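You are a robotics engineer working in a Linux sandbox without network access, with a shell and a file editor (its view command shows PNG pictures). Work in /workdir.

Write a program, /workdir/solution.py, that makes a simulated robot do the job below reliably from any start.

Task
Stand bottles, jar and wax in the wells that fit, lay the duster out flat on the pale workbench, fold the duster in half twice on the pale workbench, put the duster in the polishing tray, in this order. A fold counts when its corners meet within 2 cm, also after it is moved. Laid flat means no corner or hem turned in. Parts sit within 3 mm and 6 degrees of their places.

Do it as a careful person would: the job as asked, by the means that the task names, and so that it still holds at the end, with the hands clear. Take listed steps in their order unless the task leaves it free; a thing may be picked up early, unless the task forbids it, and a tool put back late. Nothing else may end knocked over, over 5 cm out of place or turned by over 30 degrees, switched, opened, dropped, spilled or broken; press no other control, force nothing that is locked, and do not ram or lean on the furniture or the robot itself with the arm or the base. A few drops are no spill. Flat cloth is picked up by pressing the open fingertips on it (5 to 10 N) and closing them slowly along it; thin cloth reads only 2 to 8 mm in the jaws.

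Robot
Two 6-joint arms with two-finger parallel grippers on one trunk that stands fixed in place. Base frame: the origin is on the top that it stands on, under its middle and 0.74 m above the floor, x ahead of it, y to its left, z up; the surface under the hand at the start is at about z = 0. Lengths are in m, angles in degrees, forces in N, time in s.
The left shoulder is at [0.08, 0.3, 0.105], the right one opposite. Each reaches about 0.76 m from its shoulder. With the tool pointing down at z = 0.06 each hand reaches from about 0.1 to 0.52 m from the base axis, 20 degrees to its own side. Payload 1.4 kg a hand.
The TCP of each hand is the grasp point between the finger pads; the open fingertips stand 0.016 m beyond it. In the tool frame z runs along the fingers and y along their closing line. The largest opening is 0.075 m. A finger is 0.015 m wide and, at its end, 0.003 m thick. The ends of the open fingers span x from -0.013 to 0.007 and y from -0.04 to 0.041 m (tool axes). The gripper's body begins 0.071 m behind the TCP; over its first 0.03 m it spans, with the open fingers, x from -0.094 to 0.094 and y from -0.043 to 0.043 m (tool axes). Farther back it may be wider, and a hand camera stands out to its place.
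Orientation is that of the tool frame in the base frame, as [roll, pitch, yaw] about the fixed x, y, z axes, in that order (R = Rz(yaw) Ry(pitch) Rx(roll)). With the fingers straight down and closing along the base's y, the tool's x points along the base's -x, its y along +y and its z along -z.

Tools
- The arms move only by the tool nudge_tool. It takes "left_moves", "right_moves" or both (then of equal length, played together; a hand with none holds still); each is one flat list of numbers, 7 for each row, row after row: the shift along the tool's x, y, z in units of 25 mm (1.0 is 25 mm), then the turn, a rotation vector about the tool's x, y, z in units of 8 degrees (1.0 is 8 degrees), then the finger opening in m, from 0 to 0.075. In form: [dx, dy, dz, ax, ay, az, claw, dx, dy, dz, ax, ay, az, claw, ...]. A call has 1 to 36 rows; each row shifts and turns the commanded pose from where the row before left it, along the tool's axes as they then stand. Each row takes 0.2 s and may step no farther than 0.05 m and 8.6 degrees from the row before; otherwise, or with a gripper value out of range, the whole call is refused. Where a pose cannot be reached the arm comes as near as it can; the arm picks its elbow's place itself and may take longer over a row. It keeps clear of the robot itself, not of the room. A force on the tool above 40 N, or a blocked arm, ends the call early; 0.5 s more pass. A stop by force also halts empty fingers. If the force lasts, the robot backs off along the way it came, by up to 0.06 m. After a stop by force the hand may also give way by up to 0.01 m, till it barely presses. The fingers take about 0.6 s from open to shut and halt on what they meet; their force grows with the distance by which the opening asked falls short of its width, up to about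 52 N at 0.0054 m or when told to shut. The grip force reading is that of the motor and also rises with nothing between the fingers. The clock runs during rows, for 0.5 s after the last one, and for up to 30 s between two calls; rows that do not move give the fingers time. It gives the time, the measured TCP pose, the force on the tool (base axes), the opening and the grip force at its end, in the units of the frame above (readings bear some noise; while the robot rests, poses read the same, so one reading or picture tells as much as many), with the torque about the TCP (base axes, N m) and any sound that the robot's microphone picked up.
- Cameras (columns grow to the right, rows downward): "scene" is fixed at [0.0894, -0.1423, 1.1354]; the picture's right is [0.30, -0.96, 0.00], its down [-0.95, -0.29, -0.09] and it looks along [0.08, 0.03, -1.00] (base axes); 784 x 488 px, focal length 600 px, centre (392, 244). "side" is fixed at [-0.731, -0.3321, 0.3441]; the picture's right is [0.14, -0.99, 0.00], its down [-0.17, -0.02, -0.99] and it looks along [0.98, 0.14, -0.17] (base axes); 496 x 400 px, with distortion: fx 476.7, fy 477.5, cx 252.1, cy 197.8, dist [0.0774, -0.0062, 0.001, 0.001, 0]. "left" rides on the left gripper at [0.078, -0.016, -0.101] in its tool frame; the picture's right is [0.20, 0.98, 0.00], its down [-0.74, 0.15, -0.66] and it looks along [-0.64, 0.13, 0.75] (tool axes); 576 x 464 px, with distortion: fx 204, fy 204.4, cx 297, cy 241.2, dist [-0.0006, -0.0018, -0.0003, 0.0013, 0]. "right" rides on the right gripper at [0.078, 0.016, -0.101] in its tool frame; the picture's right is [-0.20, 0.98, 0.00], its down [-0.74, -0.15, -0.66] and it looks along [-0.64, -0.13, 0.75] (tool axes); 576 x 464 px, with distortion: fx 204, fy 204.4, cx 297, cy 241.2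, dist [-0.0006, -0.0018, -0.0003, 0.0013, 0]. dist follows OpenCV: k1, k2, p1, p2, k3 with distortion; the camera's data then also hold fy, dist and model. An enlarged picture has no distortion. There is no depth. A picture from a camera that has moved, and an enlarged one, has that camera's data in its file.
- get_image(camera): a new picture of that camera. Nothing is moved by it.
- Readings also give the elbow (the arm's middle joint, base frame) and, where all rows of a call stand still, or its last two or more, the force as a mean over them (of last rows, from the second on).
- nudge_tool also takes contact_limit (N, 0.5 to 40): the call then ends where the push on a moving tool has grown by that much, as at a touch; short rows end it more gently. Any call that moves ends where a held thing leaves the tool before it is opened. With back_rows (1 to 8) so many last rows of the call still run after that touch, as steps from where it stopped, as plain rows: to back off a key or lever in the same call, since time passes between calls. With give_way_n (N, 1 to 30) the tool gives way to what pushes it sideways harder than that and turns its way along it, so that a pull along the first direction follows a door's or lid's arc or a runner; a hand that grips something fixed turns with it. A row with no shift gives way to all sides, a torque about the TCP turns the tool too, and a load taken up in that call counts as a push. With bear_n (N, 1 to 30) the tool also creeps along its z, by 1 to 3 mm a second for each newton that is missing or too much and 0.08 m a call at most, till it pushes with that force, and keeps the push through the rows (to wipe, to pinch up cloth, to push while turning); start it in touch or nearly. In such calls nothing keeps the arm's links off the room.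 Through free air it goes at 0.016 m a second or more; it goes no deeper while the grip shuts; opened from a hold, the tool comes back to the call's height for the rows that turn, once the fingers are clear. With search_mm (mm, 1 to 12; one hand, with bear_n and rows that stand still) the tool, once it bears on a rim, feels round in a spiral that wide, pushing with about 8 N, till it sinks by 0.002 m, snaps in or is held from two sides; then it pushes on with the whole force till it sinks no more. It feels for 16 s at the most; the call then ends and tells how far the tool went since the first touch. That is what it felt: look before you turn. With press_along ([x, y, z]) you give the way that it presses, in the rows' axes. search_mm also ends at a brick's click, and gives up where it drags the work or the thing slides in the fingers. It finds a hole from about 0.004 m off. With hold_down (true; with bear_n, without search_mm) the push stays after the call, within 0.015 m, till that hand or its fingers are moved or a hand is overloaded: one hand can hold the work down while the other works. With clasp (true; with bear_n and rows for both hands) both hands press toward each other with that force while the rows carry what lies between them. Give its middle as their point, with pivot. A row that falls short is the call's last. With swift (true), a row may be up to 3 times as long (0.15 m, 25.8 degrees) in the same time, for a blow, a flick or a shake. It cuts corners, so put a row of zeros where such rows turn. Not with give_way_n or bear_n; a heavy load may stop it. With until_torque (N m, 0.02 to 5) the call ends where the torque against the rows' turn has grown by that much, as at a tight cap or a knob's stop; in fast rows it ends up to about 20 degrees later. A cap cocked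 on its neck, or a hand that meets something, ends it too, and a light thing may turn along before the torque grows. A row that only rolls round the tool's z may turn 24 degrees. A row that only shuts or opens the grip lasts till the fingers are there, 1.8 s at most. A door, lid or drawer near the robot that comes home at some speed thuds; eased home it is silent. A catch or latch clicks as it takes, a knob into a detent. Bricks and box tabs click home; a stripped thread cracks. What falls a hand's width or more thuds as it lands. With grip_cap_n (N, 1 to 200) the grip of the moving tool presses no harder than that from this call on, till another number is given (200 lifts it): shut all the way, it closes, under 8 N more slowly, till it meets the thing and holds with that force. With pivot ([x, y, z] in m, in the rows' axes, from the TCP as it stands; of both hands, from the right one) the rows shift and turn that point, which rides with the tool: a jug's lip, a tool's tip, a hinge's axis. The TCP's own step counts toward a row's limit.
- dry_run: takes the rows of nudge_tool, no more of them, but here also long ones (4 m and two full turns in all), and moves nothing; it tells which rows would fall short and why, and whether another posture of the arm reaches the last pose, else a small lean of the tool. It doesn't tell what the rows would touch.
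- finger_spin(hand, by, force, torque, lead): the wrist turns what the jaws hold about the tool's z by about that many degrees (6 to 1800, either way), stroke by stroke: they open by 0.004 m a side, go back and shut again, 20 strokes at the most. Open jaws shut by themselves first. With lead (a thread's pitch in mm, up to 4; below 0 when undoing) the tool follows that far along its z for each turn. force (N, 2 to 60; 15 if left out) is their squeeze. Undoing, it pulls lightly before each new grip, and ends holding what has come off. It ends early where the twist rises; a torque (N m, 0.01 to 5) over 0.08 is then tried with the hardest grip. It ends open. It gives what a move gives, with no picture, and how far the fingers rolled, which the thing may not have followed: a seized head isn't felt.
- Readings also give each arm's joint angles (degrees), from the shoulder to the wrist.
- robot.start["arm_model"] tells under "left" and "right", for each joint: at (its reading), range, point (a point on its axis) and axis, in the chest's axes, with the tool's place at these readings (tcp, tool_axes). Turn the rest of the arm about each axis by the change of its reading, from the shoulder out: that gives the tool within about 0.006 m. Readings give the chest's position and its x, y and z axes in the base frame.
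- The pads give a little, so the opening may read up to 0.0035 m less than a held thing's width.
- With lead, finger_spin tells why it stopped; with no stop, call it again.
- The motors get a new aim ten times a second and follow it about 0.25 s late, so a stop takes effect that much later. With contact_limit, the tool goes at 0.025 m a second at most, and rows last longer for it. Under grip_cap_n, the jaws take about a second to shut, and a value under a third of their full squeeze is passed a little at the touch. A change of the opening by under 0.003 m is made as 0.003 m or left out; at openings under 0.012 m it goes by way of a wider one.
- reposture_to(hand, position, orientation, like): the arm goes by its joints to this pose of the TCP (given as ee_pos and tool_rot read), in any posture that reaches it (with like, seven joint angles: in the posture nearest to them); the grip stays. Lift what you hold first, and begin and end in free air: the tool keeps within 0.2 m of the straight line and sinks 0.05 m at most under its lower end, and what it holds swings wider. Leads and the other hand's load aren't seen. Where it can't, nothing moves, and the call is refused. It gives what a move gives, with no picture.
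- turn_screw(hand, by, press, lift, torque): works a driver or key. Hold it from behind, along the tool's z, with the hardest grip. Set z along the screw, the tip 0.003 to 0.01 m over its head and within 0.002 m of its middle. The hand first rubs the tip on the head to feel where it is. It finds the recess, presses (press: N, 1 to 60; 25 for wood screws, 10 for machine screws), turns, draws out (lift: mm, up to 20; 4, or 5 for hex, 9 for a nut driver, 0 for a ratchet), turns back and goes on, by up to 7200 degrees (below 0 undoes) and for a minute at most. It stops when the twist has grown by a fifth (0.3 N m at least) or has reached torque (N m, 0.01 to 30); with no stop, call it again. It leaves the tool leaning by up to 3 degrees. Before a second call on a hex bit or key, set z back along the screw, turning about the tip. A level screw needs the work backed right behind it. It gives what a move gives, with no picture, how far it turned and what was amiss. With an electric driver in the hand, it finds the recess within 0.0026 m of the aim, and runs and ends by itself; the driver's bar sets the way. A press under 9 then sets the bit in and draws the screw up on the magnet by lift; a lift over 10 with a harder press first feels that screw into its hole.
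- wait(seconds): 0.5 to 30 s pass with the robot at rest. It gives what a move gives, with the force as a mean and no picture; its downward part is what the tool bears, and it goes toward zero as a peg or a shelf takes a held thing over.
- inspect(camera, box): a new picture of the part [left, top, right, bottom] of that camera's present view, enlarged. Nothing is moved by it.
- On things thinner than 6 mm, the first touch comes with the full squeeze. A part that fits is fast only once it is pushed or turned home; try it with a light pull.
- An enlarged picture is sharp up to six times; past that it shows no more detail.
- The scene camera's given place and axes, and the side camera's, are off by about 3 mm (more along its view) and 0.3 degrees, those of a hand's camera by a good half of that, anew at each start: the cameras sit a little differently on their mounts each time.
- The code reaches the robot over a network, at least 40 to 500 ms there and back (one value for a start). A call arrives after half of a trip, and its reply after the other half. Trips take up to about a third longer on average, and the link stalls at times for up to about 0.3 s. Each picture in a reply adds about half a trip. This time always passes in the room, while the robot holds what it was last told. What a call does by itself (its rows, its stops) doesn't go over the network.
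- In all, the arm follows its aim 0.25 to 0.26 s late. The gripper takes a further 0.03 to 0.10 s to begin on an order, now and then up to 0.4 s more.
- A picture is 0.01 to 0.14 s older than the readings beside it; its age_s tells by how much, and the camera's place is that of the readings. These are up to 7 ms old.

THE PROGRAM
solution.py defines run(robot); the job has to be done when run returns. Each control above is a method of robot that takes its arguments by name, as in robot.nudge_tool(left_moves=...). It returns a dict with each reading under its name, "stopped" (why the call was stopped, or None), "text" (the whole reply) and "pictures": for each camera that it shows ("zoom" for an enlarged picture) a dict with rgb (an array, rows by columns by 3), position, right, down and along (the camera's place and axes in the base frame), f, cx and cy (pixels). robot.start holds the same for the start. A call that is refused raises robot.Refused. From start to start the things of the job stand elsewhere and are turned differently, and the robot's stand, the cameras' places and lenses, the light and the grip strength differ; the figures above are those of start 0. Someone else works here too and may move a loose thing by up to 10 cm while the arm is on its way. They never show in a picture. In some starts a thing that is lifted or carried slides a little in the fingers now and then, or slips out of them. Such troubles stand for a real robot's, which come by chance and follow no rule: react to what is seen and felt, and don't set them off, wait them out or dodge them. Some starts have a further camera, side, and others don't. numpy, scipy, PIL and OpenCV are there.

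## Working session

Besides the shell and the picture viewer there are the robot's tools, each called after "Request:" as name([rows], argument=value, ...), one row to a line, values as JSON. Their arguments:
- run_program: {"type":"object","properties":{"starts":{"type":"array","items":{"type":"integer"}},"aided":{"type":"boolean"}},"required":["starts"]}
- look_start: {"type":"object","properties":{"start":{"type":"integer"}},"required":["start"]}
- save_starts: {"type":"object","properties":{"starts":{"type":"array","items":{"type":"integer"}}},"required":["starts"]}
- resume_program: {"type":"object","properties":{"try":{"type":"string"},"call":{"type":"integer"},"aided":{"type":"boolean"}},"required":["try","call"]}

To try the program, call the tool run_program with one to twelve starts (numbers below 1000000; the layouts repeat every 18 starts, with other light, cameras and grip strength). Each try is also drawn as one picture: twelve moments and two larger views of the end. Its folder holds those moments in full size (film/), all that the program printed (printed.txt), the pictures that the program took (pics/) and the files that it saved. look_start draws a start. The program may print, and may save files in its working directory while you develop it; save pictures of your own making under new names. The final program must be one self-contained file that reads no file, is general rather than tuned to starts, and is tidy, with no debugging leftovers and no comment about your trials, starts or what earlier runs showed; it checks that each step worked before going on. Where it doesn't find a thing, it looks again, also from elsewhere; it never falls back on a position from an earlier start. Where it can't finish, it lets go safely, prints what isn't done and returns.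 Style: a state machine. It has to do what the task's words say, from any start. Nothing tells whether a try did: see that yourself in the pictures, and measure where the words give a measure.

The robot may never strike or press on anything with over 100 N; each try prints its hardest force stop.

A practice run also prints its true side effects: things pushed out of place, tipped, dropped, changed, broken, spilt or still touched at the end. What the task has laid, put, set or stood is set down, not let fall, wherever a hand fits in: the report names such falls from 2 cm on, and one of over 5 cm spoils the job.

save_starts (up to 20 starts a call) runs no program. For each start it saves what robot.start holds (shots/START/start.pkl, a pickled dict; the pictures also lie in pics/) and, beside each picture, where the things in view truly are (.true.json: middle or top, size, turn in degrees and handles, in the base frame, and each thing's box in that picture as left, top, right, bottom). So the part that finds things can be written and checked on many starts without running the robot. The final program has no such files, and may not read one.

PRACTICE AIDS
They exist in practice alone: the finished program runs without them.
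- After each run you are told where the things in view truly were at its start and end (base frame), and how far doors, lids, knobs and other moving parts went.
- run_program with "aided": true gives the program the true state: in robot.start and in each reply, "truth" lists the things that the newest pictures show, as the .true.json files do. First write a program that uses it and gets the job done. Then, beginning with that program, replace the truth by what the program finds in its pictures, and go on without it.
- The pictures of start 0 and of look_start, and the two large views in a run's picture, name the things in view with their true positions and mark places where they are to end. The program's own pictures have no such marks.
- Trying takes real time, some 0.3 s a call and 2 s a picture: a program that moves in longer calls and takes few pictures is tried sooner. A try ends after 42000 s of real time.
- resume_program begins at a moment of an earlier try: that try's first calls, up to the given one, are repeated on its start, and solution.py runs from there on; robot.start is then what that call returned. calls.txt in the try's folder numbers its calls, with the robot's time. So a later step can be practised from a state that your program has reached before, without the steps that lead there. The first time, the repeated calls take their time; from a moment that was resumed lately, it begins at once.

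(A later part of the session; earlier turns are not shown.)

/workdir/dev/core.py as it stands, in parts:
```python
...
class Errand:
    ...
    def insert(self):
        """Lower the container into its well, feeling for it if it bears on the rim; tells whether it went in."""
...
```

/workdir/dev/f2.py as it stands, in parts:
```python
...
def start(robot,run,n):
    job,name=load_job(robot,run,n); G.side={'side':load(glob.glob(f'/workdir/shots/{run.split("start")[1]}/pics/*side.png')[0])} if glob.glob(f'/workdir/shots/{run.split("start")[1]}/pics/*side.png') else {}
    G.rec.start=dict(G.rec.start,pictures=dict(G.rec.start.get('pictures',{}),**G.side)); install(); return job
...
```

```bash
cd /workdir; cat parts/85_fold.py
```

```text
# ------------------------------------------- folding the duster and putting it away

HALF, TWO_LAYERS = SIDE / 2, 0.0015
STRIP_X, STRIP_END, FOLD_EDGE_Y = 0.215, (0.345, 0.07), 0.05
SCOOP_TILT, BITE_TILT, SCOOP_WIDTH, SCOOP_DEPTH, HEM_INSET = 69, 60, 0.04, 0.021, 0.013
RIDGE_DEPTH, RIDGE_LEAN, SCOOP_INSET, JAMMED = 0.067, 44, 0.006, 0.005
FOLD_DEPTH, WIPING = 0.028, 0.019
ROLLING, STEADY, DRAWING, FREE, FIXED = (3, 4, 14), (2, 6, 4), (2, 6, 10), (10, 10, 10), (0.01, 0.01, 0.01)


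def is_flat(outline):
    return outline.share > 0.92 and Sheet(outline).fits(SIDE, SIDE, 0.012, 0.012, 0.009)


def is_strip(outline, rumpled=0.0):
    return Sheet(outline).fits(SIDE, HALF, 0.012 + rumpled, 0.007 + rumpled / 4, 0.009 + rumpled / 2)


def is_packet(outline):
    return Sheet(outline).fits(HALF, HALF, 0.022, 0.012, 0.016)


class End:
    """The side of the folded duster that lies toward the tray: its corners, and the ways along it and into the cloth."""

    def __init__(self, outline, side, corners=None):
        corners = Sheet(outline).corners if corners is None else np.array(corners)
        self.inner, self.outer = sorted(corners[np.argsort(side * corners[:, 1])[:2]], key=lambda corner: corner[0])
        self.outline, self.along = outline, unit(self.outer - self.inner)
        self.yaw = heading(self.along)
        self.inward = side * toward(self.yaw + 90)

    def wall(self):
        """Points of the upright plane through the end, near the outer corner: by their inset, then by their height."""
        feet = self.outer - np.arange(-0.012, 0.1, 0.0005)[:, None] * self.along
        return np.dstack(np.broadcast_arrays(feet[:, :1], feet[:, 1:], np.arange(-0.028, 0.04, 0.0005)))

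    def tunnel(self, cam):
        """What a hand picture shows of a tunnel near the outer corner: the place of its mouth, that corner, and its height."""
        wall = self.wall()
        heights, yellow = wall[0, :, 2], tints(sample(cam["rgb"], project(cam, wall)), 1.0)[2]
        wood, weave = np.median(yellow[:10]), np.median(yellow[-80:, -30:])
        cloth = ndimage.binary_opening(yellow - np.minimum.accumulate(yellow, 1) > (weave - wood) / 4, np.ones((3, 1)))
        span = np.flatnonzero(cloth[:, heights < 0.03].any(1) & (yellow > (weave + wood) / 2).any(1))
        if len(span) < 100:
            return self.outer, self.outer, 0.0
        edge = ndimage.uniform_filter1d(ndimage.median_filter(heights[cloth[span].argmax(1)], 7), 11)
        sides = np.array([np.minimum.accumulate(edge), np.minimum.accumulate(edge[::-1])[::-1]])
        clear = edge - sides.max(0)
        k = int(np.median(np.flatnonzero(clear >= 0.6 * clear.max())))
        level, places = sides[:, k].min(), wall[span[[k, 0]], 0, :2]
        return *(places + (level - 0.001) * (places - cam["position"][:2]) / (cam["position"][2] - level)), clear.max()

    def floor(self, tip):
        """Points of the bench below a raised corner and before it: by their inset, then by their way back."""
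        insets, back = np.meshgrid(np.arange(0, 0.05, 0.0005), np.arange(0.008, 0.06, 0.0005), indexing="ij")
        return vec(tip[:2], 0.002) - insets[..., None] * vec(self.along, 0) - back[..., None] * vec(self.inward, 0)

    def layer_left(self, cam, tip):
        """Whether a hand picture shows cloth on the bench below the raised corner."""
        yellow = tints(sample(cam["rgb"], project(cam, self.floor(tip))), 1.0)[2]
        return (yellow[:32, :20] > np.percentile(yellow[:, -20:], 85) + 0.08).mean() > 0.3


class Wish:
    """Where a hand's fingertips are to be, and the tool axes liked there.

    Give tells how readily the hand turns away from these: about the vertical, the closing line and the tool's x.
    """

    def __init__(self, arm, place, R, width=0.0, give=ROLLING):
        self.arm, self.place, self.R, self.width, self.give = arm, place, R, width, np.array(give, float)

    def pitched(self, angle):
        """The turns that swing the fingertips outward by about that angle."""
        turn = self.R.T @ vec(toward(self.arm.bearing(self.place) - 90), 0) * angle
        return vec(0, turn[1], turn[0]) / self.give * (self.give > 1)

    def pose(self, turns):
        a, b, c = turns * self.give
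        R = rot_z(a) @ self.R @ rot_y(b) @ rot_x(c)
        return self.place - R @ FINGERTIP, R


def grant(room, stations):
    """For each station's wishes, the nearest poses that the arms can take side by side."""
    def lacks(wishes, turns):
        parts, balls = [], []
        for wish, own in zip(wishes, turns.reshape(-1, 3)):
            q = wish.arm.joints_for(*wish.pose(own))
            gap = room.clearance(wish.arm, q, wish.width, touching=True, others=False)
            parts += [6 - np.minimum(q - JOINT_LOW, JOINT_HIGH - q), 7 - 1000 * gap]
            balls.append(wish.arm.spheres(q, wish.width))
        return np.maximum(vec(*parts, 32 - 1000 * ball_gap(*balls) if len(balls) == 2 else 0), 0)

    def best(wishes, firsts):
        fits = [least_squares(lambda x: vec(x - 5, 3 * lacks(wishes, x - 5)), first + 5, max_nfev=60, xtol=1e-4, ftol=1e-3)
                for first in firsts]
        return min(fits, key=lambda fit: fit.cost).x - 5

    course, turns, random = [], None, np.random.default_rng(0)
    for wishes in stations:
        if turns is not None:
            turns = best(wishes, [turns])
        if turns is None or lacks(wishes, turns).max() > 1:
            turns = best(wishes, [vec(*(wish.pitched(angle) for wish in wishes)) + random.normal(0, 1, 3 * len(wishes))
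                                  for angle in range(0, 81, 8)])
        if lacks(wishes, turns).max() > 3:
            raise Setback(f"the hands cannot get to {np.round(wishes[0].place, 2)}")
        course.append([wish.pose(own) for wish, own in zip(wishes, turns.reshape(-1, 3))])
    return course


class Folder:
    """Folds the duster by lifting it along the line of the fold and laying it down, and draws it into the tray."""

    def __init__(self, hands):
        self.hands, self.room, self.rig = hands, hands.room, hands.rig
        self.side = self.room.open_side
        self.near, self.far = self.rig.arms[::self.side]
        self.ridges = itertools.cycle(((0.014, 0.053), (0.016, 0.05), (0.012, 0.051)))

    def fold_sheet(self, outline):
        """The first fold: it leaves a strip that lies across the robot's front with its open edge away."""
        hands, arms = self.hands, self.rig.arms
        right, left = Sheet(outline).ends(vec(0, 1))
        along = unit(left - right)
        spots = outline.on_check_line(left - 0.015 * along, -along), outline.on_check_line(right + 0.015 * along, along)
        turn, span = heading(spots[0] - spots[1]) - 90, dist(*spots) + 0.004
        pinches = hands.together(*(hands.pinches(arm, spot, turn - 90 * arm.side, PINCH) for arm, spot in zip(arms, spots)))
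        if pinches is None:
            raise Setback("the middles of the duster's sides are out of reach")
        hands.take(pinches)
        hands.carry(arms, [bar(np.mean(spots, 0), 0.19, span, (-90, 90), turn)], 0.02)
        stations = (0.29, 0.19), (0.3, 0.16), (0.12, 0.07), (0.05, 0.025), (0, 0.008)
        hands.carry(arms, [bar(vec(STRIP_X + x, 0.025 * self.side), z, span, (-90, 90)) for x, z in stations])
        hands.let_go(arms, 0.02)

    def come_over(self, pinch):
        """Bring a hand over its spot, from the side if the other already holds the cloth and has to tilt away."""
        arm, other = pinch.arm, self.rig.other(pinch.arm)
        approach, neighbour = [(0, 0.065)], []
        if other.holding:
            place = vec(other.tip()[:2], 0.02)
            aside = grant(self.room, [[Wish(other, place, other.aimed()[1]),
                                       Wish(arm, vec(pinch.spot, 0.012), pinch.R, pinch.width, FIXED)]])[0][0]
            other.follow([aside], step=0.015)
            other.settle(*aside)
            approach, neighbour = [(0, 0.05), (0.03, 0.07), (0.08, 0.09)], [Wish(other, place, aside[1], give=FIXED)]
        wishes = [Wish(arm, vec(pinch.spot + [0, arm.side * y], z), pinch.R, pinch.width, FREE) for y, z in approach]
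        first, *rest = [poses[0] for poses in grant(self.room, [[wish, *neighbour] for wish in wishes])[::-1]]
        self.room.travel(arm, arm.joints_for(*first), pinch.width)
        if rest and arm.follow(rest, step=0.015):
            raise Setback(f"the {arm.name} hand met something on its way")

    def hem_pinch(self, end, place):
        return self.hands.hem_pinch(self.near, end.outline, place, end.inward, end.yaw, 2)

    def grip_hem(self, pinch):
        arm = pinch.arm
        if arm.follow([pinch.pose(0.02)], step=0.015):
            raise Setback("the fingers met something on their way down")
        arm.settle(*pinch.pose(0.02))
        arm.follow([pinch.pose(0.009)], step=0.008)
        self.hands.gather([pinch])

    def raise_ridge(self, end):
        """Stroke the open edge inward so that both layers stand up in a ridge, and hold that, leaning away from the end."""
        inset, width = next(self.ridges)
        spot = end.outline.edge_from(end.outer + RIDGE_DEPTH * end.inward, -end.along) - (inset + OPEN / 2) * end.along
        pinches = [Pinch(self.near, spot, end.yaw - 90 * self.side, lean, OPEN, -OPEN / 2 * end.along) for lean in np.linspace(0, RIDGE_LEAN, 9)]
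        self.hands.come_down(pinches[:1])
        self.hands.stroke(pinches[:1], closing(OPEN, width, 0.0033, 2), 8)
        self.pin([(pinch, width) for pinch in pinches])
        return pinches[-1]

    def pin(self, steps):
        """Keep bearing on the cloth while a hand goes through these pinches and openings, and afterwards."""
        (pinches, widths), arm = zip(*steps, *steps[-1:] * 2), steps[0][0].arm
        (p, R), rock = arm.aimed(), 0.004 * np.sin(np.radians([pinch.lean for pinch in pinches]))
        heights = (p + R @ FINGERTIP)[2] + rock - rock[0]
        path = [arm.joints_for(*pinch.pose(z, 1 - width / OPEN)) for pinch, z, width in zip(pinches, heights, widths)]
        arm.play(path, widths, bear_n=6, press_along=downward(pinches), hold_down=True)
        arm.holding = True

    def smooth_ridge(self, pinch):
        self.pin([(pinch, width) for width in np.linspace(pinch.arm.width, OPEN, 8)])

    def unpin(self, pinch):
        pinch.arm.follow([pinch.pose(z) for z in (0.03, 0.08)], step=0.015)
        pinch.arm.holding = False

    def spatula(self, end, place, depth, z, width=SCOOP_WIDTH, tilt=SCOOP_TILT):
        """The tilted pose whose lower fingertip lies at a height, so deep in the cloth from a place on its end."""
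        R = upright(end.yaw) @ rot_x(-tilt * self.side)
        return vec(place + depth * end.inward, z) + np.sign(R[2, 1]) * R[:, 1] * width / 2 - R @ FINGERTIP, R

    def face(self, end, place):
        self.room.travel(self.far, self.far.joints_for(*self.spatula(end, place, -0.035, 0.03, tilt=BITE_TILT)), SCOOP_WIDTH)

    def stoop(self, end, place):
        """Bring the tilted hand's lower fingertip down to the bench, just short of the cloth."""
        low = self.spatula(end, place, -0.014, 0.0035)
        self.far.follow([self.spatula(end, place, -0.02, 0.014, tilt=BITE_TILT), low], step=0.012)
        self.far.settle(*low)

    def scoop(self, end):
        """Slip a finger under a ridge, smooth that again, slide the finger out to the open corner, and take both layers there."""
        arm, ridge = self.far, self.raise_ridge(end)
        self.face(end, end.outer + 0.01 * end.along)
        mouth, corner, height = end.tunnel(hand_close_up(self.rig, arm, end.wall().reshape(-1, 3)))
        if height < 0.007:
            self.smooth_ridge(ridge)
            self.unpin(ridge)
            raise Setback("the corner's two layers did not stand up")
        self.stoop(end, mouth)
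        arm.follow([self.spatula(end, mouth, 0.012, 0.0035)], step=0.006)
        self.smooth_ridge(ridge)
        place = corner + ((end.outer - corner) @ end.along - SCOOP_INSET - 0.006) * end.along
        arm.follow([self.spatula(end, place, SCOOP_DEPTH, 0.005)], step=0.004)
        self.mark("in")
        self.bite(end, place, SCOOP_DEPTH)
        self.unpin(ridge)
        arm.follow([self.spatula(end, place, SCOOP_DEPTH, 0.03, 0, BITE_TILT)], step=0.01, grip_cap_n=200)
        arm.holding = True
        self.mark("shut")
        tip = arm.tip()
        if arm.reading("width") <= TWO_LAYERS or end.layer_left(hand_close_up(self.rig, arm, end.floor(tip).reshape(-1, 3)), tip):
            self.put_back(end, place, SCOOP_DEPTH)
            raise Setback("the fingers did not get both layers")

    def bite(self, end, place, depth):
        """Close the tilted hand on its lower finger."""
        arm, widths = self.far, vec(np.arange(SCOOP_WIDTH - 0.005, 0.0125, -0.005), 0, 0, 0)
        tilts = np.interp(widths, (0.01, SCOOP_WIDTH), (BITE_TILT, SCOOP_TILT))
        arm.play([arm.joints_for(*self.spatula(end, place, depth, 0.006 + 0.17 * (SCOOP_WIDTH - width), width, tilt))
                  for width, tilt in zip(widths, tilts)], widths)
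        arm.hold(rows=2, grip_cap_n=40)

    def put_back(self, end, place, depth):
        """Lay down what the tilted hand holds, and draw its finger out."""
        arm = self.far
        arm.follow([self.spatula(end, place, depth, 0.008, 0, BITE_TILT)], step=0.01)
        arm.follow([self.spatula(end, place, depth, 0.005, 0.02, BITE_TILT)] * 3, width=0.02)
        arm.follow([self.spatula(end, place, *at, 0.02, BITE_TILT) for at in ((-0.02, 0.005), (-0.03, 0.05))], step=0.01)
        arm.holding = False

    def mark(self, tag):
        pass

    def release(self, arms, course):
        """Open the fingers a little while moving on, so that they wipe the held edge flat."""
        paths = lines(arms, course, 0.006, 7.5)
        self.rig.play(arms, paths, np.minimum(0.013 + 0.01 * np.arange(len(paths[0])), WIPING))
        for arm in arms:
            arm.holding = False

    def holding_end(self, grips, stations):
        """The poses of both hands for stations of the held end of the strip.

        A grip is how far from the open corner a hand holds the cloth, along the end and into the strip. A station
        is the place of that corner, the end's heading, the slope down which the cloth runs, the opening, and the hands' rolls.
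        """
        def wish(arm, corner, yaw, slope, width, rolls):
            inset, depth = grips[arm]
            run = vec(np.cos(np.radians(slope)) * self.side * toward(yaw + 90), -np.sin(np.radians(slope)))
            return Wish(arm, corner - vec(inset * toward(yaw), 0) + depth * run, upright(yaw) @ rot_x(self.side * rolls[arm is self.far]),
                        width, STEADY if arm is self.far else ROLLING)

        return grant(self.room, [[wish(arm, *station) for arm in self.rig.arms] for station in stations])

    def lying_corner(self, expected, inward, views):
        """A corner of the strip that opens toward a heading, the heading of the strip's end there, and the outline that shows it.

        A view is an arm, for its hand camera, or None for the scene camera.
        """
        low, high = expected - [0.1, 0.13], expected + [0.08, 0.13]
        for arm in views:
            cam = hand_picture(self.rig, arm) if arm else self.rig.close_up("scene", self.rig.scene, patch(low, high))
            outline = outline_in(self.room, cam, low, high)
            for tip in outline.tips() if outline else ():
                if dist(tip.place, expected) < 0.05 and abs(wrap(tip.inward - inward)) < 25:
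                    flanks = [outline.rim[(tip.index + way * np.arange(5, 55)) % len(outline.rim)] for way in (1, -1)]
                    edge = min(flanks, key=lambda flank: flank[:, 0].std())
                    return tip.place, wrap(heading(np.linalg.svd(edge - edge.mean(0))[2][1]), 180), outline
        return expected, 0.0, None

    def take_end(self, end):
        """Take the strip's end by both corners; gives that end as it then lies, and where on it the hands hold."""
        self.scoop(end)
        self.come_over(self.hem_pinch(end, end.inner + HEM_INSET * end.along))
        inner, _, outline = self.lying_corner(end.inner, end.yaw + 45 * self.side, (self.near, None))
        if outline is None:
            raise Setback("the strip's closed corner is not to be seen")
        depth = SCOOP_DEPTH + 0.002
        end = End(outline, self.side, [inner, self.far.tip()[:2] + SCOOP_INSET * end.along - depth * end.inward])
        hem = self.hem_pinch(end, inner + HEM_INSET * end.along)
        self.grip_hem(hem)
        if self.near.reading("width") > JAMMED:
            self.hands.undo([hem])
            raise Setback("the hem rolled up in the fingers")
        return end, {self.far: (SCOOP_INSET, depth), self.near: ((end.outer - hem.end) @ end.along + 0.003, HEM_DEPTH)}

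    def fold_strip(self, outline):
        """The second fold: draw one end of the strip up toward the tray, and lay it back on the other end."""
        hands, arms, side = self.hands, self.rig.arms, self.side
        end, grips = self.take_end(End(outline, side))
        (x, y), top = end.outer, -0.19 * side
        lift = self.holding_end(grips, [(vec(x, y + (top - y) * share, z), end.yaw * (1 - share), slope, 0, rolls) for share, z, slope, rolls in (
            (0.02, 0.04, 15, (0, -55)), (0.2, 0.08, 30, (10, -45)), (0.5, 0.13, 40, (20, -35)), (0.8, 0.165, 50, (30, -20)), (1, 0.18, 55, (40, -10)))])
        hands.run(arms, lines(arms, lift + lift[-1:] * 2, 0.015, 7.5))
        self.mark("raised")
        corner, yaw, _ = self.lying_corner(vec(x, top + 0.26 * side), -135 * side, (None, self.far))
        ahead = side * toward(yaw + 90)
        lay = [(0.004 - z, z, 90, 0) for z in (0.176, 0.135, 0.095, 0.058)] + [(-0.008, 0.027, 150, 0), (0, 0.012, 180, 0)]
        leave = [(run, z, 180, WIPING) for run, z in ((0.011, 0.012), (0.045, 0.01), (0.06, 0.055))]
        course = self.holding_end(grips, [(vec(corner + run * ahead, z), yaw, slope, width, (45, 0)) for run, z, slope, width in lay + leave])
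        hands.run(arms, lines(arms, course[:-3], 0.011, 7.5))
        self.release(arms, course[-3:])

    def align(self, outline, anchor, goal, yaw, lead):
        """Slide the folded duster under one hand until it lies square with a point of it at a goal; tells whether it had to.

        The hand presses up to a lead ahead of the middle, so that it draws the cloth more than it pushes it.
        """
        skew = End(outline, self.side).yaw
        if abs(goal - anchor).max() < 0.015 and abs(skew) < 6:
            return False
        spot = outline.middle + [0, np.clip(0.4 * (goal - anchor)[1], -lead, lead)]
        way = goal + rot_z(-skew)[:2, :2] @ (spot - anchor) - spot
        pinch = next(self.hands.pinches(self.near, spot, yaw + skew, OPEN, way, -skew), None)
        if pinch is None:
            raise Setback("the folded duster is out of reach")
        self.hands.push([pinch])
        return True

    def align_strip(self, outline):
        return self.align(outline, End(outline, self.side).outer, vec(STRIP_END) * [1, self.side], -90 * self.side, 0.07)

    def align_packet(self, outline):
        """Bring the packet's fold beside the tray's free floor."""
        goal = vec(self.room.tray.to_base(vec(FREE_FLOOR, 0))[0], FOLD_EDGE_Y * self.side)
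        return self.align(outline, Sheet(outline).ends(vec(0, self.side))[0], goal, 0, 0.0)

    def take_fold(self, fold, middle):
        """Stand the packet's fold up by its closed corner, let it fall on the other hand's finger, and take it by its faces."""
        near, far = self.near, self.far
        hem = self.hem_pinch(fold, fold.inner + 0.018 * fold.along)
        up, *leave = grant(self.room, [[Wish(near, vec(hem.end - back * fold.along - out * fold.inward, z), attitude(fold.yaw, 21), WIPING, STEADY)]
                                       for back, out, z in ((0, 0, 0.027), (0.03, 0.02, 0.027), (0.06, 0.01, 0.06), (0.05, -0.04, 0.1))])
        self.come_over(hem)
        self.grip_hem(hem)
        self.hands.run([near], lines([near], [up], 0.01, 7.5))
        self.face(fold, middle)
        self.stoop(fold, middle)
        far.follow([self.spatula(fold, middle, FOLD_DEPTH, 0.005)], step=0.008)
        self.mark("in")
        self.release([near], leave)
        self.bite(fold, middle, FOLD_DEPTH)
        far.hold(grip_cap_n=200)
        far.holding = True
        self.mark("shut")
        if far.reading("width") <= TWO_LAYERS:
            self.put_back(fold, middle, FOLD_DEPTH)
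            raise Setback("the fingers did not get the fold")

    def draw_into_tray(self, outline):
        """Take the packet by its fold, draw it over the rim, and lay it on the tray's floor."""
        arm, side, fold = self.far, self.side, End(outline, self.side)
        middle = outline.edge_from((fold.inner + fold.outer) / 2 + 0.01 * fold.along, fold.inward)
        x, y = self.room.tray.to_base(vec(FREE_FLOOR, 0))[:2] * [1, side] + [0.01, 0]
        draw = [(0.2, 0.065, -45), (0.12, 0.075, -38), (0.03, 0.07, -22), (-0.022, 0.05, -10), (-0.045, 0.03, -5), (-0.052, 0.02, -5)]
        leave = [(-0.06, 0.045, -5), (-0.062, 0.09, -5)]
        first = Wish(arm, vec(middle + 0.02 * fold.inward, 0.045), upright(fold.yaw) @ rot_x(-55 * side), 0, DRAWING)
        course = grant(self.room, [[first]] + [[Wish(arm, vec(x, (y + run) * side, z), upright(0) @ rot_x(roll * side), 0.035, DRAWING)]
                                               for run, z, roll in draw + leave])
        self.take_fold(fold, middle)
        self.hands.run([arm], lines([arm], course[:-2], 0.015, 7.5))
        self.mark("drawn")
        arm.hold(0.035, 3)
        arm.holding = False
        self.rig.follow([arm], course[-2:], step=0.015)
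```

```bash
cd /workdir; cat parts/90_job.py parts/70_hands.py
```

```text
# ------------------------------------------------------------ the state machine

class Job:
    """The states of the job; each does one step, checks what it finds, and names the state that follows."""

    def __init__(self, robot):
        self.rig, self.tray = Rig(robot), Tray(make_containers())
        self.room = Room(self.rig, self.tray)
        self.hands = Hands(self.room)
        self.spreader = self.folder = self.home = None

    def look(self, aside=0.0):
        ys = sorted((y + aside) * self.room.open_side for y in (-0.17, 0.37))
        return see_duster(self.room, (0.1, ys[0]), (min(self.room.front, 0.56), ys[1]))

    def survey(self):
        rig, room, tray = self.rig, self.room, self.tray
        scene = rig.picture("scene")
        room.survey(scene)
        guesses = tray.search(scene, range(0, 360, 3))
        closer = rig.close_up("scene", scene, patch(guesses[0][1] - 0.22, guesses[0][1] + 0.22))
        if tray.find(closer, guesses) < 0.3:
            room.clear_view(patch((0.1, -0.25), (0.55, 0.25)))
            raise Setback("the tray is not to be seen")
        tray.find_containers(scene)
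        find_containers(room)
        self.home = vec(tray.middle, tray.yaw)
        return "calibrate"

    def calibrate(self):
        for arm in self.rig.arms:
            if not arm.calibrated:
                find_tray(self.room)
                if not calibrate(self.room, arm):
                    return "survey"
        return "stand_containers"

    def stand_containers(self):
        find_containers(self.room)
        if all(map(self.tray.seated, self.tray.containers)):
            return "park_tray"
        errand = next_errand(self.room)
        if errand:
            errand.run()
        else:
            slide_tray(self.room, vec(0.28, 0, self.tray.yaw + 20 * (dist(self.tray.middle, (0.28, 0)) < 0.02)))
        return "stand_containers"

    def park_tray(self):
        room, tray = self.room, self.tray
        if not room.open_side:
            room.open_side = 1 if search_duster(room).middle[1] > 0 else -1
            self.spreader, self.folder = Spreader(self.hands), Folder(self.hands)
        find_tray(room)
        slide_tray(room, vec(0.28, -0.295 * room.open_side, tray.yaw + wrap(90 - tray.yaw, 180)))
        return "fetch_duster"

    def fetch_duster(self):
        rim = search_duster(self.room).rim
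        if abs(rim[:, 1].mean() - self.spreader.centre_y) > 0.17:
            self.spreader.toss(see_duster(self.room, rim.min(0) - 0.02, rim.max(0) + 0.02, level=0.015))
        return "spread_duster"

    def spread_duster(self):
        outline = self.look()
        if abs(outline.rim[:, 1].mean() - self.spreader.centre_y) > 0.22:
            return "fetch_duster"
        if is_flat(outline):
            return "fold_once"
        self.spreader.step(outline)
        return "spread_duster"

    def fold_once(self):
        outline = self.look()
        if not is_flat(outline):
            return "spread_duster"
        self.folder.fold_sheet(outline)
        return "check_strip"

    def check_strip(self):
        outline = self.look()
        if not is_strip(outline):
            return "spread_duster"
        self.folder.align_strip(outline)
        return "fold_again"

    def fold_again(self):
        outline = self.look(0.06)
        if not is_strip(outline, 0.012):
            return "spread_duster"
        if self.folder.align_strip(outline):
            return "fold_again"
        self.folder.fold_strip(outline)
        return "stow_duster"

    def stow_duster(self):
        outline = self.look()
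        if self.tray.gap(outline.middle[None]).min() == 0:
            return "return_tray"
        if not is_packet(outline):
            return "spread_duster"
        if self.folder.align_packet(outline):
            return "stow_duster"
        self.folder.draw_into_tray(outline)
        return "return_tray"

    def return_tray(self):
        room, tray = self.room, self.tray
        find_containers(room)
        outline = see_duster(room, tray.outline().min(0)[:2], tray.outline().max(0)[:2], level=FLOOR + 0.004)
        tray.cloth = tray.to_local(np.column_stack([outline.rim, 0 * outline.rim[:, 0]]))[:, :2]
        if not is_packet(outline) or (abs(tray.cloth) > TRAY_INNER + 0.002).any():
            return "park_tray"
        if dist(tray.middle, self.home[:2]) > 0.02 or abs(wrap(tray.yaw - self.home[2])) > 6:
            slide_tray(room, self.home, 0.015)
            return "return_tray"
        return "done" if all(map(tray.seated, tray.containers)) else "stand_containers"

    def let_go(self):
        """Bring what the hands hold down to the bench, open them, and raise them."""
        rig, held = self.rig, self.hands.holders()
        if held and max(arm.tip()[2] for arm in held) > 0.05:
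            middle = np.mean([arm.tip()[:2] for arm in held], 0)
            way = np.clip(middle, (0.2, -0.1), (0.33, 0.1)) - middle
            with contextlib.suppress(Setback):
                self.hands.carry(held, [[vec(arm.tip()[:2] + way, 0.04, *arm.attitude) for arm in held]])
            with contextlib.suppress(Setback):
                rig.rise(held, 0.04 - min(arm.tip()[2] for arm in held), contact_limit=15)
        low = [arm for arm in rig.arms if arm in held or arm.tip()[2] < 0.04]
        if low:
            with contextlib.suppress(Setback):
                self.hands.let_go(low)


# For each state: how often it may be entered, and what is not done if the job ends there.
STATES = {"survey": (3, "nothing is done"),
          "calibrate": (4, "nothing is done"),
          "stand_containers": (16, "the containers are not all in their wells"),
          "park_tray": (8, "the duster is not laid flat, folded or put away"),
          "fetch_duster": (12, "the duster is not laid flat, folded or put away"),
          "spread_duster": (40, "the duster is not laid flat, folded or put away"),
          "fold_once": (8, "the duster is not folded or put away"),
          "check_strip": (12, "the duster is not folded twice or put away"),
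          "fold_again": (20, "the duster is not folded twice or put away"),
          "stow_duster": (16, "the duster is not in the tray"),
          "return_tray": (10, "the tray is not back in its place")}


def run(robot):
    job, state, entered = Job(robot), "survey", dict.fromkeys(STATES, 0)
    while state != "done":
        entered[state] += 1
        if entered[state] > STATES[state][0]:
            print("Not finished:", STATES[state][1])
            return
        try:
            state = getattr(job, state)()
        except (Setback, robot.Refused) as trouble:
            print(f"{state}: {trouble}")
            job.let_go()

# ---------------------------------------------------------- handling the duster

HOVER, ELBOW_EASY, HEM_DEPTH, LAYER, NO_CLOTH = 0.05, 38, 0.032, 0.001, 0.00015


class Pinch:
    """A way to pinch cloth: where the open fingertips come down, and the hand's drift in closing.

    With a step, the finger toward which the hand drifts stands that much higher than the other. With a twist, the
    hand turns about the vertical as it drifts.
    """

    def __init__(self, arm, spot, yaw, lean, width, drift=(0, 0), step=0.0, twist=0.0):
        self.arm, self.spot, self.yaw, self.lean, self.width = arm, spot, yaw, lean, width
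        self.R, self.drift, self.step, self.twist = attitude(yaw, lean), vec(drift, 0), step, twist
        self.end = spot + self.drift[:2]

    def pose(self, height=0.0, closed=0.0):
        """The tool's pose with the fingertips at a height and closed by a share of the way."""
        roll = np.degrees(self.step / max(self.width * (1 - closed), 0.02))
        R = rot_z(closed * self.twist) @ rot(roll * np.cross(unit(self.drift), UP)) @ self.R
        return vec(self.spot, height) + closed * self.drift - R @ FINGERTIP, R

    def postures(self):
        """Joint angles and openings: hovering, set down, and shut."""
        return [(self.arm.joints_for(*self.pose(z, closed)), self.width * (1 - closed)) for z, closed in ((HOVER, 0), (0, 0), (0, 1))]

    def balls(self):
        return [self.arm.spheres(q, width) for q, width in self.postures]


def closing(width, end=0.0, pace=0.004, dwell=1):
    """Openings, row by row, for pressing, then closing slowly; the last bit is one step, as the gripper needs."""
    return [width] * 10 + list(np.arange(width, max(end, 0.013) - 0.0005, -pace).repeat(dwell)) + [end] * (1 if end else 4)


def downward(pinches):
    """The way down in the axes of the hands that make these pinches."""
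    return unit(sum(pinch.R.T @ -UP for pinch in pinches)).tolist()


class Hands:
    """Pinching, carrying and laying cloth with one arm or both."""

    def __init__(self, room):
        self.room, self.rig = room, room.rig

    def holders(self):
        return [arm for arm in self.rig.arms if arm.holding]

    def pinches(self, arm, spot, yaw, width, drift=(0, 0), twist=0.0):
        """The pinches on a spot that an arm can make, by their lean about the closing line, upright first."""
        leans = sorted(range(-45, 46, 5), key=abs)
        return filter(self.can_make, (Pinch(arm, spot, yaw, lean, width, drift, twist=twist) for lean in leans))

    def can_make(self, pinch):
        room, soles = self.room, pinch.spot + np.outer([-0.5, 0, 0.5], pinch.width * toward(pinch.yaw + 90))
        return (not room.tray.in_the_way(soles) and all(slack(q) > 3 for q, _ in pinch.postures)
                and all(room.clearance(pinch.arm, q, w, touching=True, others=False) > 0.004 for q, w in pinch.postures))

    @staticmethod
    def hem_pinch(arm, outline, place, inward, yaw, layers):
        """The upright pinch that has one finger on the bench and one on the cloth, and stands the edge up between them."""
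        width = HEM_DEPTH + 0.009
        spot = outline.edge_from(place, inward) + (HEM_DEPTH - width / 2) * inward
        for lean in sorted(range(-12, 13, 3), key=abs):
            pinch = Pinch(arm, spot, yaw, lean, width, inward * width / 2, layers * LAYER)
            if slack(arm.joints_for(*pinch.pose(0.022))) > 3:
                return pinch
        raise Setback(f"the {arm.name} hand cannot stand upright on the duster")

    @staticmethod
    def apart(both):
        return all(ball_gap(a, b) > 0.028 for a, b in itertools.product(*(pinch.balls for pinch in both)))

    def together(self, left, right):
        """Of the pinches open to the two hands, the most upright two that keep the arms apart, or None."""
        return next(filter(self.apart, sorted(itertools.product(left, right), key=lambda both: sum(p.lean ** 2 for p in both))), None)

    def come_down(self, pinches):
        """Bring the open fingertips to just above the cloth."""
        rig, arms = self.rig, [pinch.arm for pinch in pinches]
        for pinch in pinches:
            self.room.make_way(pinch.arm, [q for q, _ in pinch.postures])
        for pinch in pinches:
            self.room.travel(pinch.arm, pinch.postures[0][0], pinch.width)
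        rig.settle(arms, [pinch.pose(HOVER) for pinch in pinches], 0.004)
        if rig.follow(arms, [[pinch.pose(0.025) for pinch in pinches]], step=0.015):
            raise Setback("the fingers met something on their way down")
        rig.settle(arms, [pinch.pose(0.025) for pinch in pinches])
        rig.follow(arms, [[pinch.pose(0.007) for pinch in pinches]], step=0.008, contact_limit=15)

    def take(self, pinches):
        """Press the open fingertips on the cloth and close them slowly."""
        self.come_down(pinches)
        self.gather(pinches)

    def gather(self, pinches):
        width, by_hem = pinches[0].width, pinches[0].step
        self.stroke(pinches, closing(width, pace=0.0031, dwell=2) if by_hem else closing(width), 8 if by_hem else 7)
        self.clamp(pinches, 0.014 if by_hem else 0.008)

    def clamp(self, pinches, lift):
        """Squeeze with the full force, lift a little, and check that there is cloth between the fingers."""
        rig, arms = self.rig, [pinch.arm for pinch in pinches]
        rig.hold(arms, rows=2, grip_cap_n=40)
        rig.rise(arms, lift, grip_cap_n=200)
        for arm, pinch in zip(arms, pinches):
            arm.attitude, arm.holding = (pinch.yaw, pinch.lean), arm.reading("width") > NO_CLOTH
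        if not all(arm.holding for arm in arms):
            self.undo(pinches)
            rig.rise(arms, 0.04)
            raise Setback("a pinch took no cloth")

    def press(self, pinches, shares, widths, force):
        """Bear on the bench while the hands go through shares of their drift, with these openings."""
        arms = [pinch.arm for pinch in pinches]
        heights = [(p + R @ FINGERTIP)[2] for p, R in (arm.aimed() for arm in arms)]
        paths = [[pinch.arm.joints_for(*pinch.pose(z, share)) for share in shares] for pinch, z in zip(pinches, heights)]
        return self.rig.play(arms, paths, widths, bear_n=force, press_along=downward(pinches))

    def stroke(self, pinches, widths, force):
        """Bear on the bench while the opening runs through the widths and the hands drift along."""
        widths = np.array(widths)
        for _ in range(4):
            if not self.press(pinches, 1 - widths / pinches[0].width, widths, force):
                break
            widths = widths[abs(widths - np.mean([pinch.arm.reading("width") for pinch in pinches])).argmin():]

    def undo(self, pinches):
        """Undo pinches on the bench: the opening fingers spread the gathered cloth again."""
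        width = pinches[0].width
        self.rig.follow([pinch.arm for pinch in pinches], [[pinch.pose(0.006, 1) for pinch in pinches]], step=0.008)
        self.stroke(pinches, [0.0] * 8 + list(np.arange(0.013, width, 0.004)) + [width] * 2, 5)
        for pinch in pinches:
            pinch.arm.holding = False

    def push(self, pinches):
        """Slide lying cloth under the open fingertips, as far as the pinches drift."""
        self.come_down(pinches)
        steps = np.linspace(0, 1, 3 + int(max(np.linalg.norm(pinches[0].drift) / 0.008, abs(pinches[0].twist) / 2)))
        self.press(pinches, vec([0] * 9, steps, 1, 1), None, 5)
        self.rig.rise([pinch.arm for pinch in pinches], 0.04)

    def let_go(self, arms, width=0.03):
        self.rig.hold(arms, width, 2)
        for arm in arms:
            arm.holding = False
        self.rig.rise(arms, 0.04)

    def pose(self, arm, tip, roll, lean, liked=0):
        """The pose with the fingertips at a place whose outward pitch is nearest to the liked one."""
        for pitch in sorted(range(-30, 100, 2), key=lambda pitch: abs(pitch - liked)):
            R = rot_z(arm.bearing(tip)) @ rot_y(-pitch) @ attitude(roll, lean)
            q = arm.joints_for(tip - R @ FINGERTIP, R)
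            if slack(q) > 4 and q[2] > ELBOW_EASY and self.room.clearance(arm, q, 0.0, touching=True, others=False) > 0.004:
                return tip - R @ FINGERTIP, R
        raise Setback(f"the {arm.name} hand cannot get to {np.round(tip, 2)}")

    def course(self, arms, stations):
        """The arms' poses, a short way apart, through stations that give (x, y, z, yaw, lean) for each fingertip."""
        stops = np.array([[vec(at[:3], wrap(at[3] - arm.bearing(at)), at[4]) for arm, at in zip(arms, station)]
                          for station in stations])
        poses = []
        for last, move in zip(stops, np.diff(stops, axis=0)):
            count = int(1 + max(np.linalg.norm(move[:, :3], axis=1).max() / 0.05, abs(move[:, 3]).max() / 15))
            for k in range(1, count + 1):
                poses.append(self.poses(arms, last + move * k / count))
        return poses

    def poses(self, arms, stop):
        """Poses for (x, y, z, roll, lean) of each hand; two hands pitch as far as it takes to keep them apart."""
        for pitch in range(0, 61, 6):
            poses = [self.pose(arm, at[:3], np.clip(at[3], -105, 105), at[4], pitch) for arm, at in zip(arms, stop)]
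            if len(arms) == 1 or self.gap([arm.joints_for(*pose) for arm, pose in zip(arms, poses)]) > 0.025:
                return poses
        raise Setback("the arms would meet")

    def gap(self, joints, width=0.0):
        return ball_gap(*(arm.spheres(q, width) for arm, q in zip(self.rig.arms, joints)))

    def carry(self, arms, stations, step=0.03):
        paths = lines(arms, self.course(arms, [[vec(arm.tip(), arm.attitude) for arm in arms], *stations]), step, 6)
        if len(arms) == 1:
            self.room.make_way(arms[0], paths[0][::3])
        self.run(arms, paths)
        for arm, at in zip(arms, stations[-1]):
            arm.attitude = at[3:]

    def run(self, arms, paths, **options):
        stopped = self.rig.play(arms, paths, **options)
        for arm in arms:
            arm.holding = arm.holding and arm.reading("width") > NO_CLOTH
        if stopped or not all(arm.holding for arm in arms):
            raise Setback(stopped or "the duster slipped out of the fingers")

    def shake(self, arms, times):
        """Jerk the hanging cloth up and down so that its tangles drop out."""
        poses = [arm.aimed() for arm in arms]
        drops = (0.06, 0.0) * times + (0.0,) * 4
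        self.run(arms, [[arm.joints_for(p - drop * UP, R) for drop in drops] for arm, (p, R) in zip(arms, poses)], swift=True)
```

```bash
cd /workdir; cat > solution.py <<'E'
import sys; sys.path.insert(0,'/workdir/dev')
import core
def run(robot):
    print(robot.start["clock"])
E
cat dev/w.py
```

```text
"""dev wrapper round the real program: logs, overlays, checkpoints"""
from h import *
import core
from core import *
import traceback
class G: redo=0; rec=None; job=None; t0=time.time(); stop=None; minutes=1e9
def log(*a):
    with open('log.txt','a') as f: print(G.rec.n if G.rec else '',*a,file=f)
def mm(a): return str(np.rint(1000*np.asarray(a,float)).astype(int).tolist()).replace(' ','')
def corners():
    d=G.rec.truth.get('duster',{}); return np.array(d.get('own_corners',np.zeros((4,3))))
def gaps():
    C=corners(); return [int(1000*dist(C[i],C[j])) for i,j in itertools.combinations(range(4),2)]
class QuietRec(Rec):
    def __getattr__(s,name):
        if name.startswith('__'): raise AttributeError(name)
        def call(**k):
            rep=getattr(s.r,name)(**k); s.n+=1; s.note(rep); s.last=rep
            if s.save and name in('get_image','inspect'):
                c=list(rep['pictures'].values())[0]; f=f"v{s.n:04d}_{k['camera']}{'z' if name=='inspect' else ''}"
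                cv2.imwrite(f+'.png',c['rgb'][...,::-1])
                json.dump({**{a:(b.tolist() if hasattr(b,'tolist') else b) for a,b in c.items() if a!='rgb'},'truth':rep.get('truth'),'r':s.readings},open(f+'.json','w'))
            if name in('nudge_tool','wait'):
                odd=[l for l in rep['text'].split('\n') if l.strip() and not l.startswith(('clock','left_','right_','chest','left joints','right joints','stops so far'))]
                odd=[l for l in odd if 'hardest press' not in l]
                if odd: log('   !',' | '.join(odd)[:260])
                s.readings={a:b for a,b in rep.items() if a.startswith(('left','right'))}
            return rep
        return call
def wrap_fn(owner,name,after=None,before=None):
    f=getattr(owner,name)
    def g(*a,**k):
        if before: before(*a,**k)
        r=f(*a,**k)
        if after: after(r,*a,**k)
        return r
    g.__name__=name; setattr(owner,name,g)
def overlay(o,*a,**k):
    d=G.rec.truth.get('duster',{}); g=o.grid; im=o.rgb[::-1,::-1,::-1].copy()
    def uv(q): i=g.index(q); return (int(g.shape[1]-1-i[1]),int(g.shape[0]-1-i[0]))
    for k,q in enumerate(d.get('own_corners',[])): cv2.circle(im,uv(q),3,(255,0,0),1); cv2.putText(im,str(k),uv(q),0,0.5,(255,0,0),1)
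    for t in o.tips(): cv2.line(im,uv(t.place),uv(t.place+0.02*toward(t.inward)),(0,0,255),1)
    try: s=Sheet(o); fit=f'{mm(s.lengths)} stray {1000*s.stray:.0f} {mm([g for _,g in s.points()])} whole {int(s.shown==1)}'
    except Exception as e: fit=repr(e)
    G.last=(f'o{G.rec.n:04d}.png',im,uv); cv2.imwrite(G.last[0],im)
    log('see',mm(corners()),d.get('lies_open'),'top',d.get('top_z'),'share %.2f'%o.share,fit,gaps())
def note_take(H,P,*a,**k):
    C=corners(); log('take',*['HEM']*bool(P[0].step),[(p.arm.name[0],mm(p.spot),int(p.yaw),p.lean,'c%d:%d'%(np.linalg.norm(C[:,:2]-p.spot,axis=1).argmin(),1000*np.linalg.norm(C[:,:2]-p.spot,axis=1).min())) for p in P])
    if hasattr(G,'last'):
        f,im,uv=G.last
        for p in P:
            a,b=(uv(p.spot+k*p.width/2*toward(p.yaw+90)) for k in(1,-1)); cv2.line(im,a,b,(0,150,0) if p.arm.side>0 else (150,0,150),2)
        cv2.imwrite(f,im)
def install():
    wrap_fn(core,'see_duster',overlay)
    wrap_fn(Hands,'take',lambda r,H,P,*a,**k:log('  widths',[p.arm.reading('width') for p in P]),note_take)
    wrap_fn(Spreader,'lay_outward',before=lambda s,p:log('  outward span %.3f turn %d'%(p.span,p.turn)))
    wrap_fn(Spreader,'lay_inward',before=lambda s,p,*g:log('  inward',*g,'span %.3f turn %d'%(p.span,p.turn)))
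    wrap_fn(Errand,'run',before=lambda e:log('errand',e.thing.name,e.arm.name,e.lean,np.round(e.yaws),len(e.stops)))
    wrap_fn(Errand,'insert',lambda r,e:log('  insert',r,mm(e.arm.pose()[0]-e.pose(e.room.tray.well(e.thing),0)[0]),e.arm.reading('width')))
    wrap_fn(Container,'fit_top',lambda r,t,cam,l,top:log('  top',mm(r[0]-top[:2]),'%.2f'%r[1]) if cam['position'][2]<0.5 else 0)
    wrap_fn(core,'find_containers',lambda r,room:log('wells',[mm((t.foot-room.tray.well(t))[:2]) for t in room.tray.containers],mm(room.tray.middle),'%.0f'%room.tray.yaw))
    wrap_fn(core,'slide_tray',lambda r,room,g,*a:log('slid',mm(room.tray.middle),'%.0f'%room.tray.yaw,'front %.3f'%room.front))
    def peek(tag):
        def f(r,F,*a,**k):
            rig=F.rig; at=np.mean([a.tip() for a in rig.arms if a.tip()[2]<0.25 and (a.holding or a is F.far)] or [F.far.tip()],0)
            pts=np.array([vec(at[:2]+[a*.13,b*.13],z) for a in(-1,1) for b in(-1,1) for z in(0,at[2]+0.03)])
            if 'side' in G.rec.start['pictures']: rig.close_up('side',G.rec.start['pictures']['side'],pts)
            else: rig.close_up('scene',rig.scene,pts)
            log(' ',tag,[a.reading('width') for a in rig.arms],[mm(a.tip()) for a in rig.arms],mm(corners()),gaps())
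        return f
    wrap_fn(Folder,'grip_hem',peek('hem'))
    def mark(F,tag):
        if tag in('before','in','traced','shut'):
            F.far.hold(); G.rec.inspect(camera=F.far.name,box=[180,110,420,290]); C=corners(); k=np.argsort(np.linalg.norm(C-F.far.tip(),axis=1))[:2]
            log('   ',tag,[float(a.reading('width')) for a in F.rig.arms],mm(F.far.tip()),mm(C),'tool',mm((C[k]-F.far.tip())@F.far.pose()[1]),'d',mm(dist(*C[k])),max(gaps()))
            if tag in('before','shut') and 'side' in G.rec.start['pictures']: F.rig.close_up('side',G.rec.start['pictures']['side'],np.array([vec(F.far.tip()[:2]+[a*.06,F.side*b],z) for a in(-1,1) for b in(-.03,.15) for z in(0,.06)]))
        else: peek(tag)(0,F)
    Folder.mark=mark
    wrap_fn(End,'tunnel',lambda r,e,cam:log('  tunnel',mm(r[0]),'corner',mm(r[1]),'h',mm(r[2]),'outer',mm(e.outer),mm(corners())))
    wrap_fn(Folder,'lying_corner',lambda r,F,e,*a:log('  lying',r[2] is not None,mm(r[0]),'%.1f'%r[1],'expected',mm(e),mm(corners())))
    wrap_fn(Folder,'release',peek('released'),lambda F,*a:peek('laid')(0,F))
    wrap_fn(Hands,'push',before=lambda H,P:log('push',[(mm(p.spot),mm(p.drift[:2]),p.yaw,p.lean) for p in P]))
    wrap_fn(Spreader,'wipe',before=lambda s,p:log('wipe',p.arm.name[0],mm(p.spot),mm(p.end),int(p.yaw),p.lean))
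    wrap_fn(Hands,'undo',before=lambda H,P:log('  undo',[float(p.arm.reading('width')) for p in P]))
    wrap_fn(Hands,'clamp',before=lambda H,P,l:log('  stroked',[float(p.arm.reading('width')) for p in P],[mm(p.arm.tip()) for p in P]))
    wrap_fn(Spreader,'toss',before=lambda *a:log('toss'))
    for name in STATES:
        def make(name,f=getattr(Job,name)):
            def g(job):
                G.job=job; rec=job.rig.robot; job.rig.robot=None
                pickle.dump((job,name,rec.n,rec.truth),open(f'ck{rec.n:04d}.pkl','wb')); job.rig.robot=rec
                log('==',name,'t=%.0f wall %.0f cpu %.0f'%(rec.clock,time.time()-G.t0,time.process_time()))
                if name==G.stop or time.time()-G.t0>60*G.minutes and name in('spread_duster','park_tray','fetch_duster','stand_containers'): return 'done'
                if name=='return_tray' and time.time()-G.t0<60*G.redo:
                    t=job.tray; o=see_duster(job.room,t.outline().min(0)[:2],t.outline().max(0)[:2],level=FLOOR+0.004); log('redo'); return 'fetch_duster'
                try: return f(job)
                except Exception as e:
                    log('  XX',repr(e),'<',' < '.join(fr.name for fr in traceback.extract_tb(e.__traceback__)[::-1] if fr.name!='g')); raise
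            g.__name__=name; return g
        setattr(Job,name,make(name))
def fresh(robot,stop=None,minutes=1e9,redo=0,**limits):
    G.minutes=minutes; G.redo=redo
    for k,v in limits.items(): STATES[k]=(v,STATES[k][1])
    G.rec=QuietRec(robot); G.stop=stop; install(); core.run(G.rec); log('end')
def load_job(robot,run,n):
    job,name,n,tr=pickle.load(open(f'/workdir/runs/{run}/ck{n:04d}.pkl','rb')); G.rec=job.rig.robot=QuietRec(robot,n); G.rec.truth=tr; G.job=job
    return job,name
def go(job,state,stop=None,**limits):
    """the program's own loop from a state on"""
    G.stop=stop; entered=dict.fromkeys(STATES,0)
    while state!='done':
        entered[state]+=1
        if entered[state]>limits.get(state,STATES[state][0]): log('limit',state); break
        try: state=getattr(job,state)()
        except (Setback,G.rec.r.Refused) as t: job.let_go()
    log('end')
```

Request:
run_program(starts=[0], aided=true)

```text
start 0: the program ran to its end; ended at 0 s after 0 calls; force stops 0; side effects: none; picture: runs/145_start0/film.png
truly, at the start (base frame, m): polishing tray middle [0.227, -0.056, 0.014], turned 86.0 degrees; shellac bottle middle [0.216, 0.0, 0.054], turned 86.0 degrees; oil bottle middle [0.318, -0.113, 0.046], turned 86.0 degrees; pumice jar middle [0.315, -0.017, 0.034], turned 86.0 degrees; wax stick middle [0.219, -0.101, 0.044], turned 86.0 degrees; duster middle [0.281, -0.543, 0.02], its own corners [[0.243, -0.427, 0.001], [0.34, -0.489, 0.001], [0.264, -0.643, 0.001], [0.31, -0.592, 0.065]], 23% lying open; pale workbench top [0.34, -0.345, 0.0], turned 90.0 degrees; polishing tray top [0.263, -0.059, 0.006], turned 86.0 degrees; bass port middle [0.415, -0.25, -0.301], turned -90.0 degrees; tweeter middle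 [0.415, -0.325, -0.311], turned -90.0 degrees; woofer middle [0.415, -0.41, -0.303], turned -90.0 degrees
truly, at the end (base frame, m): polishing tray middle [0.227, -0.056, 0.014], turned 86.0 degrees; shellac bottle middle [0.216, 0.0, 0.054], turned 86.0 degrees; oil bottle middle [0.318, -0.113, 0.046], turned 86.0 degrees; pumice jar middle [0.315, -0.017, 0.034], turned 86.0 degrees; wax stick middle [0.219, -0.101, 0.044], turned 86.0 degrees; duster middle [0.281, -0.543, 0.02], its own corners [[0.243, -0.427, 0.001], [0.34, -0.489, 0.001], [0.264, -0.643, 0.001], [0.31, -0.592, 0.065]], 23% lying open; pale workbench top [0.34, -0.345, 0.0], turned 90.0 degrees; polishing tray top [0.263, -0.059, 0.006], turned 86.0 degrees; bass port middle [0.415, -0.25, -0.301], turned -90.0 degrees; tweeter middle [0.415, -0.325, -0.311], turned -90.0 degrees; woofer middle [0.415, -0.41, -0.303], turned -90.0 degrees
0.0
```

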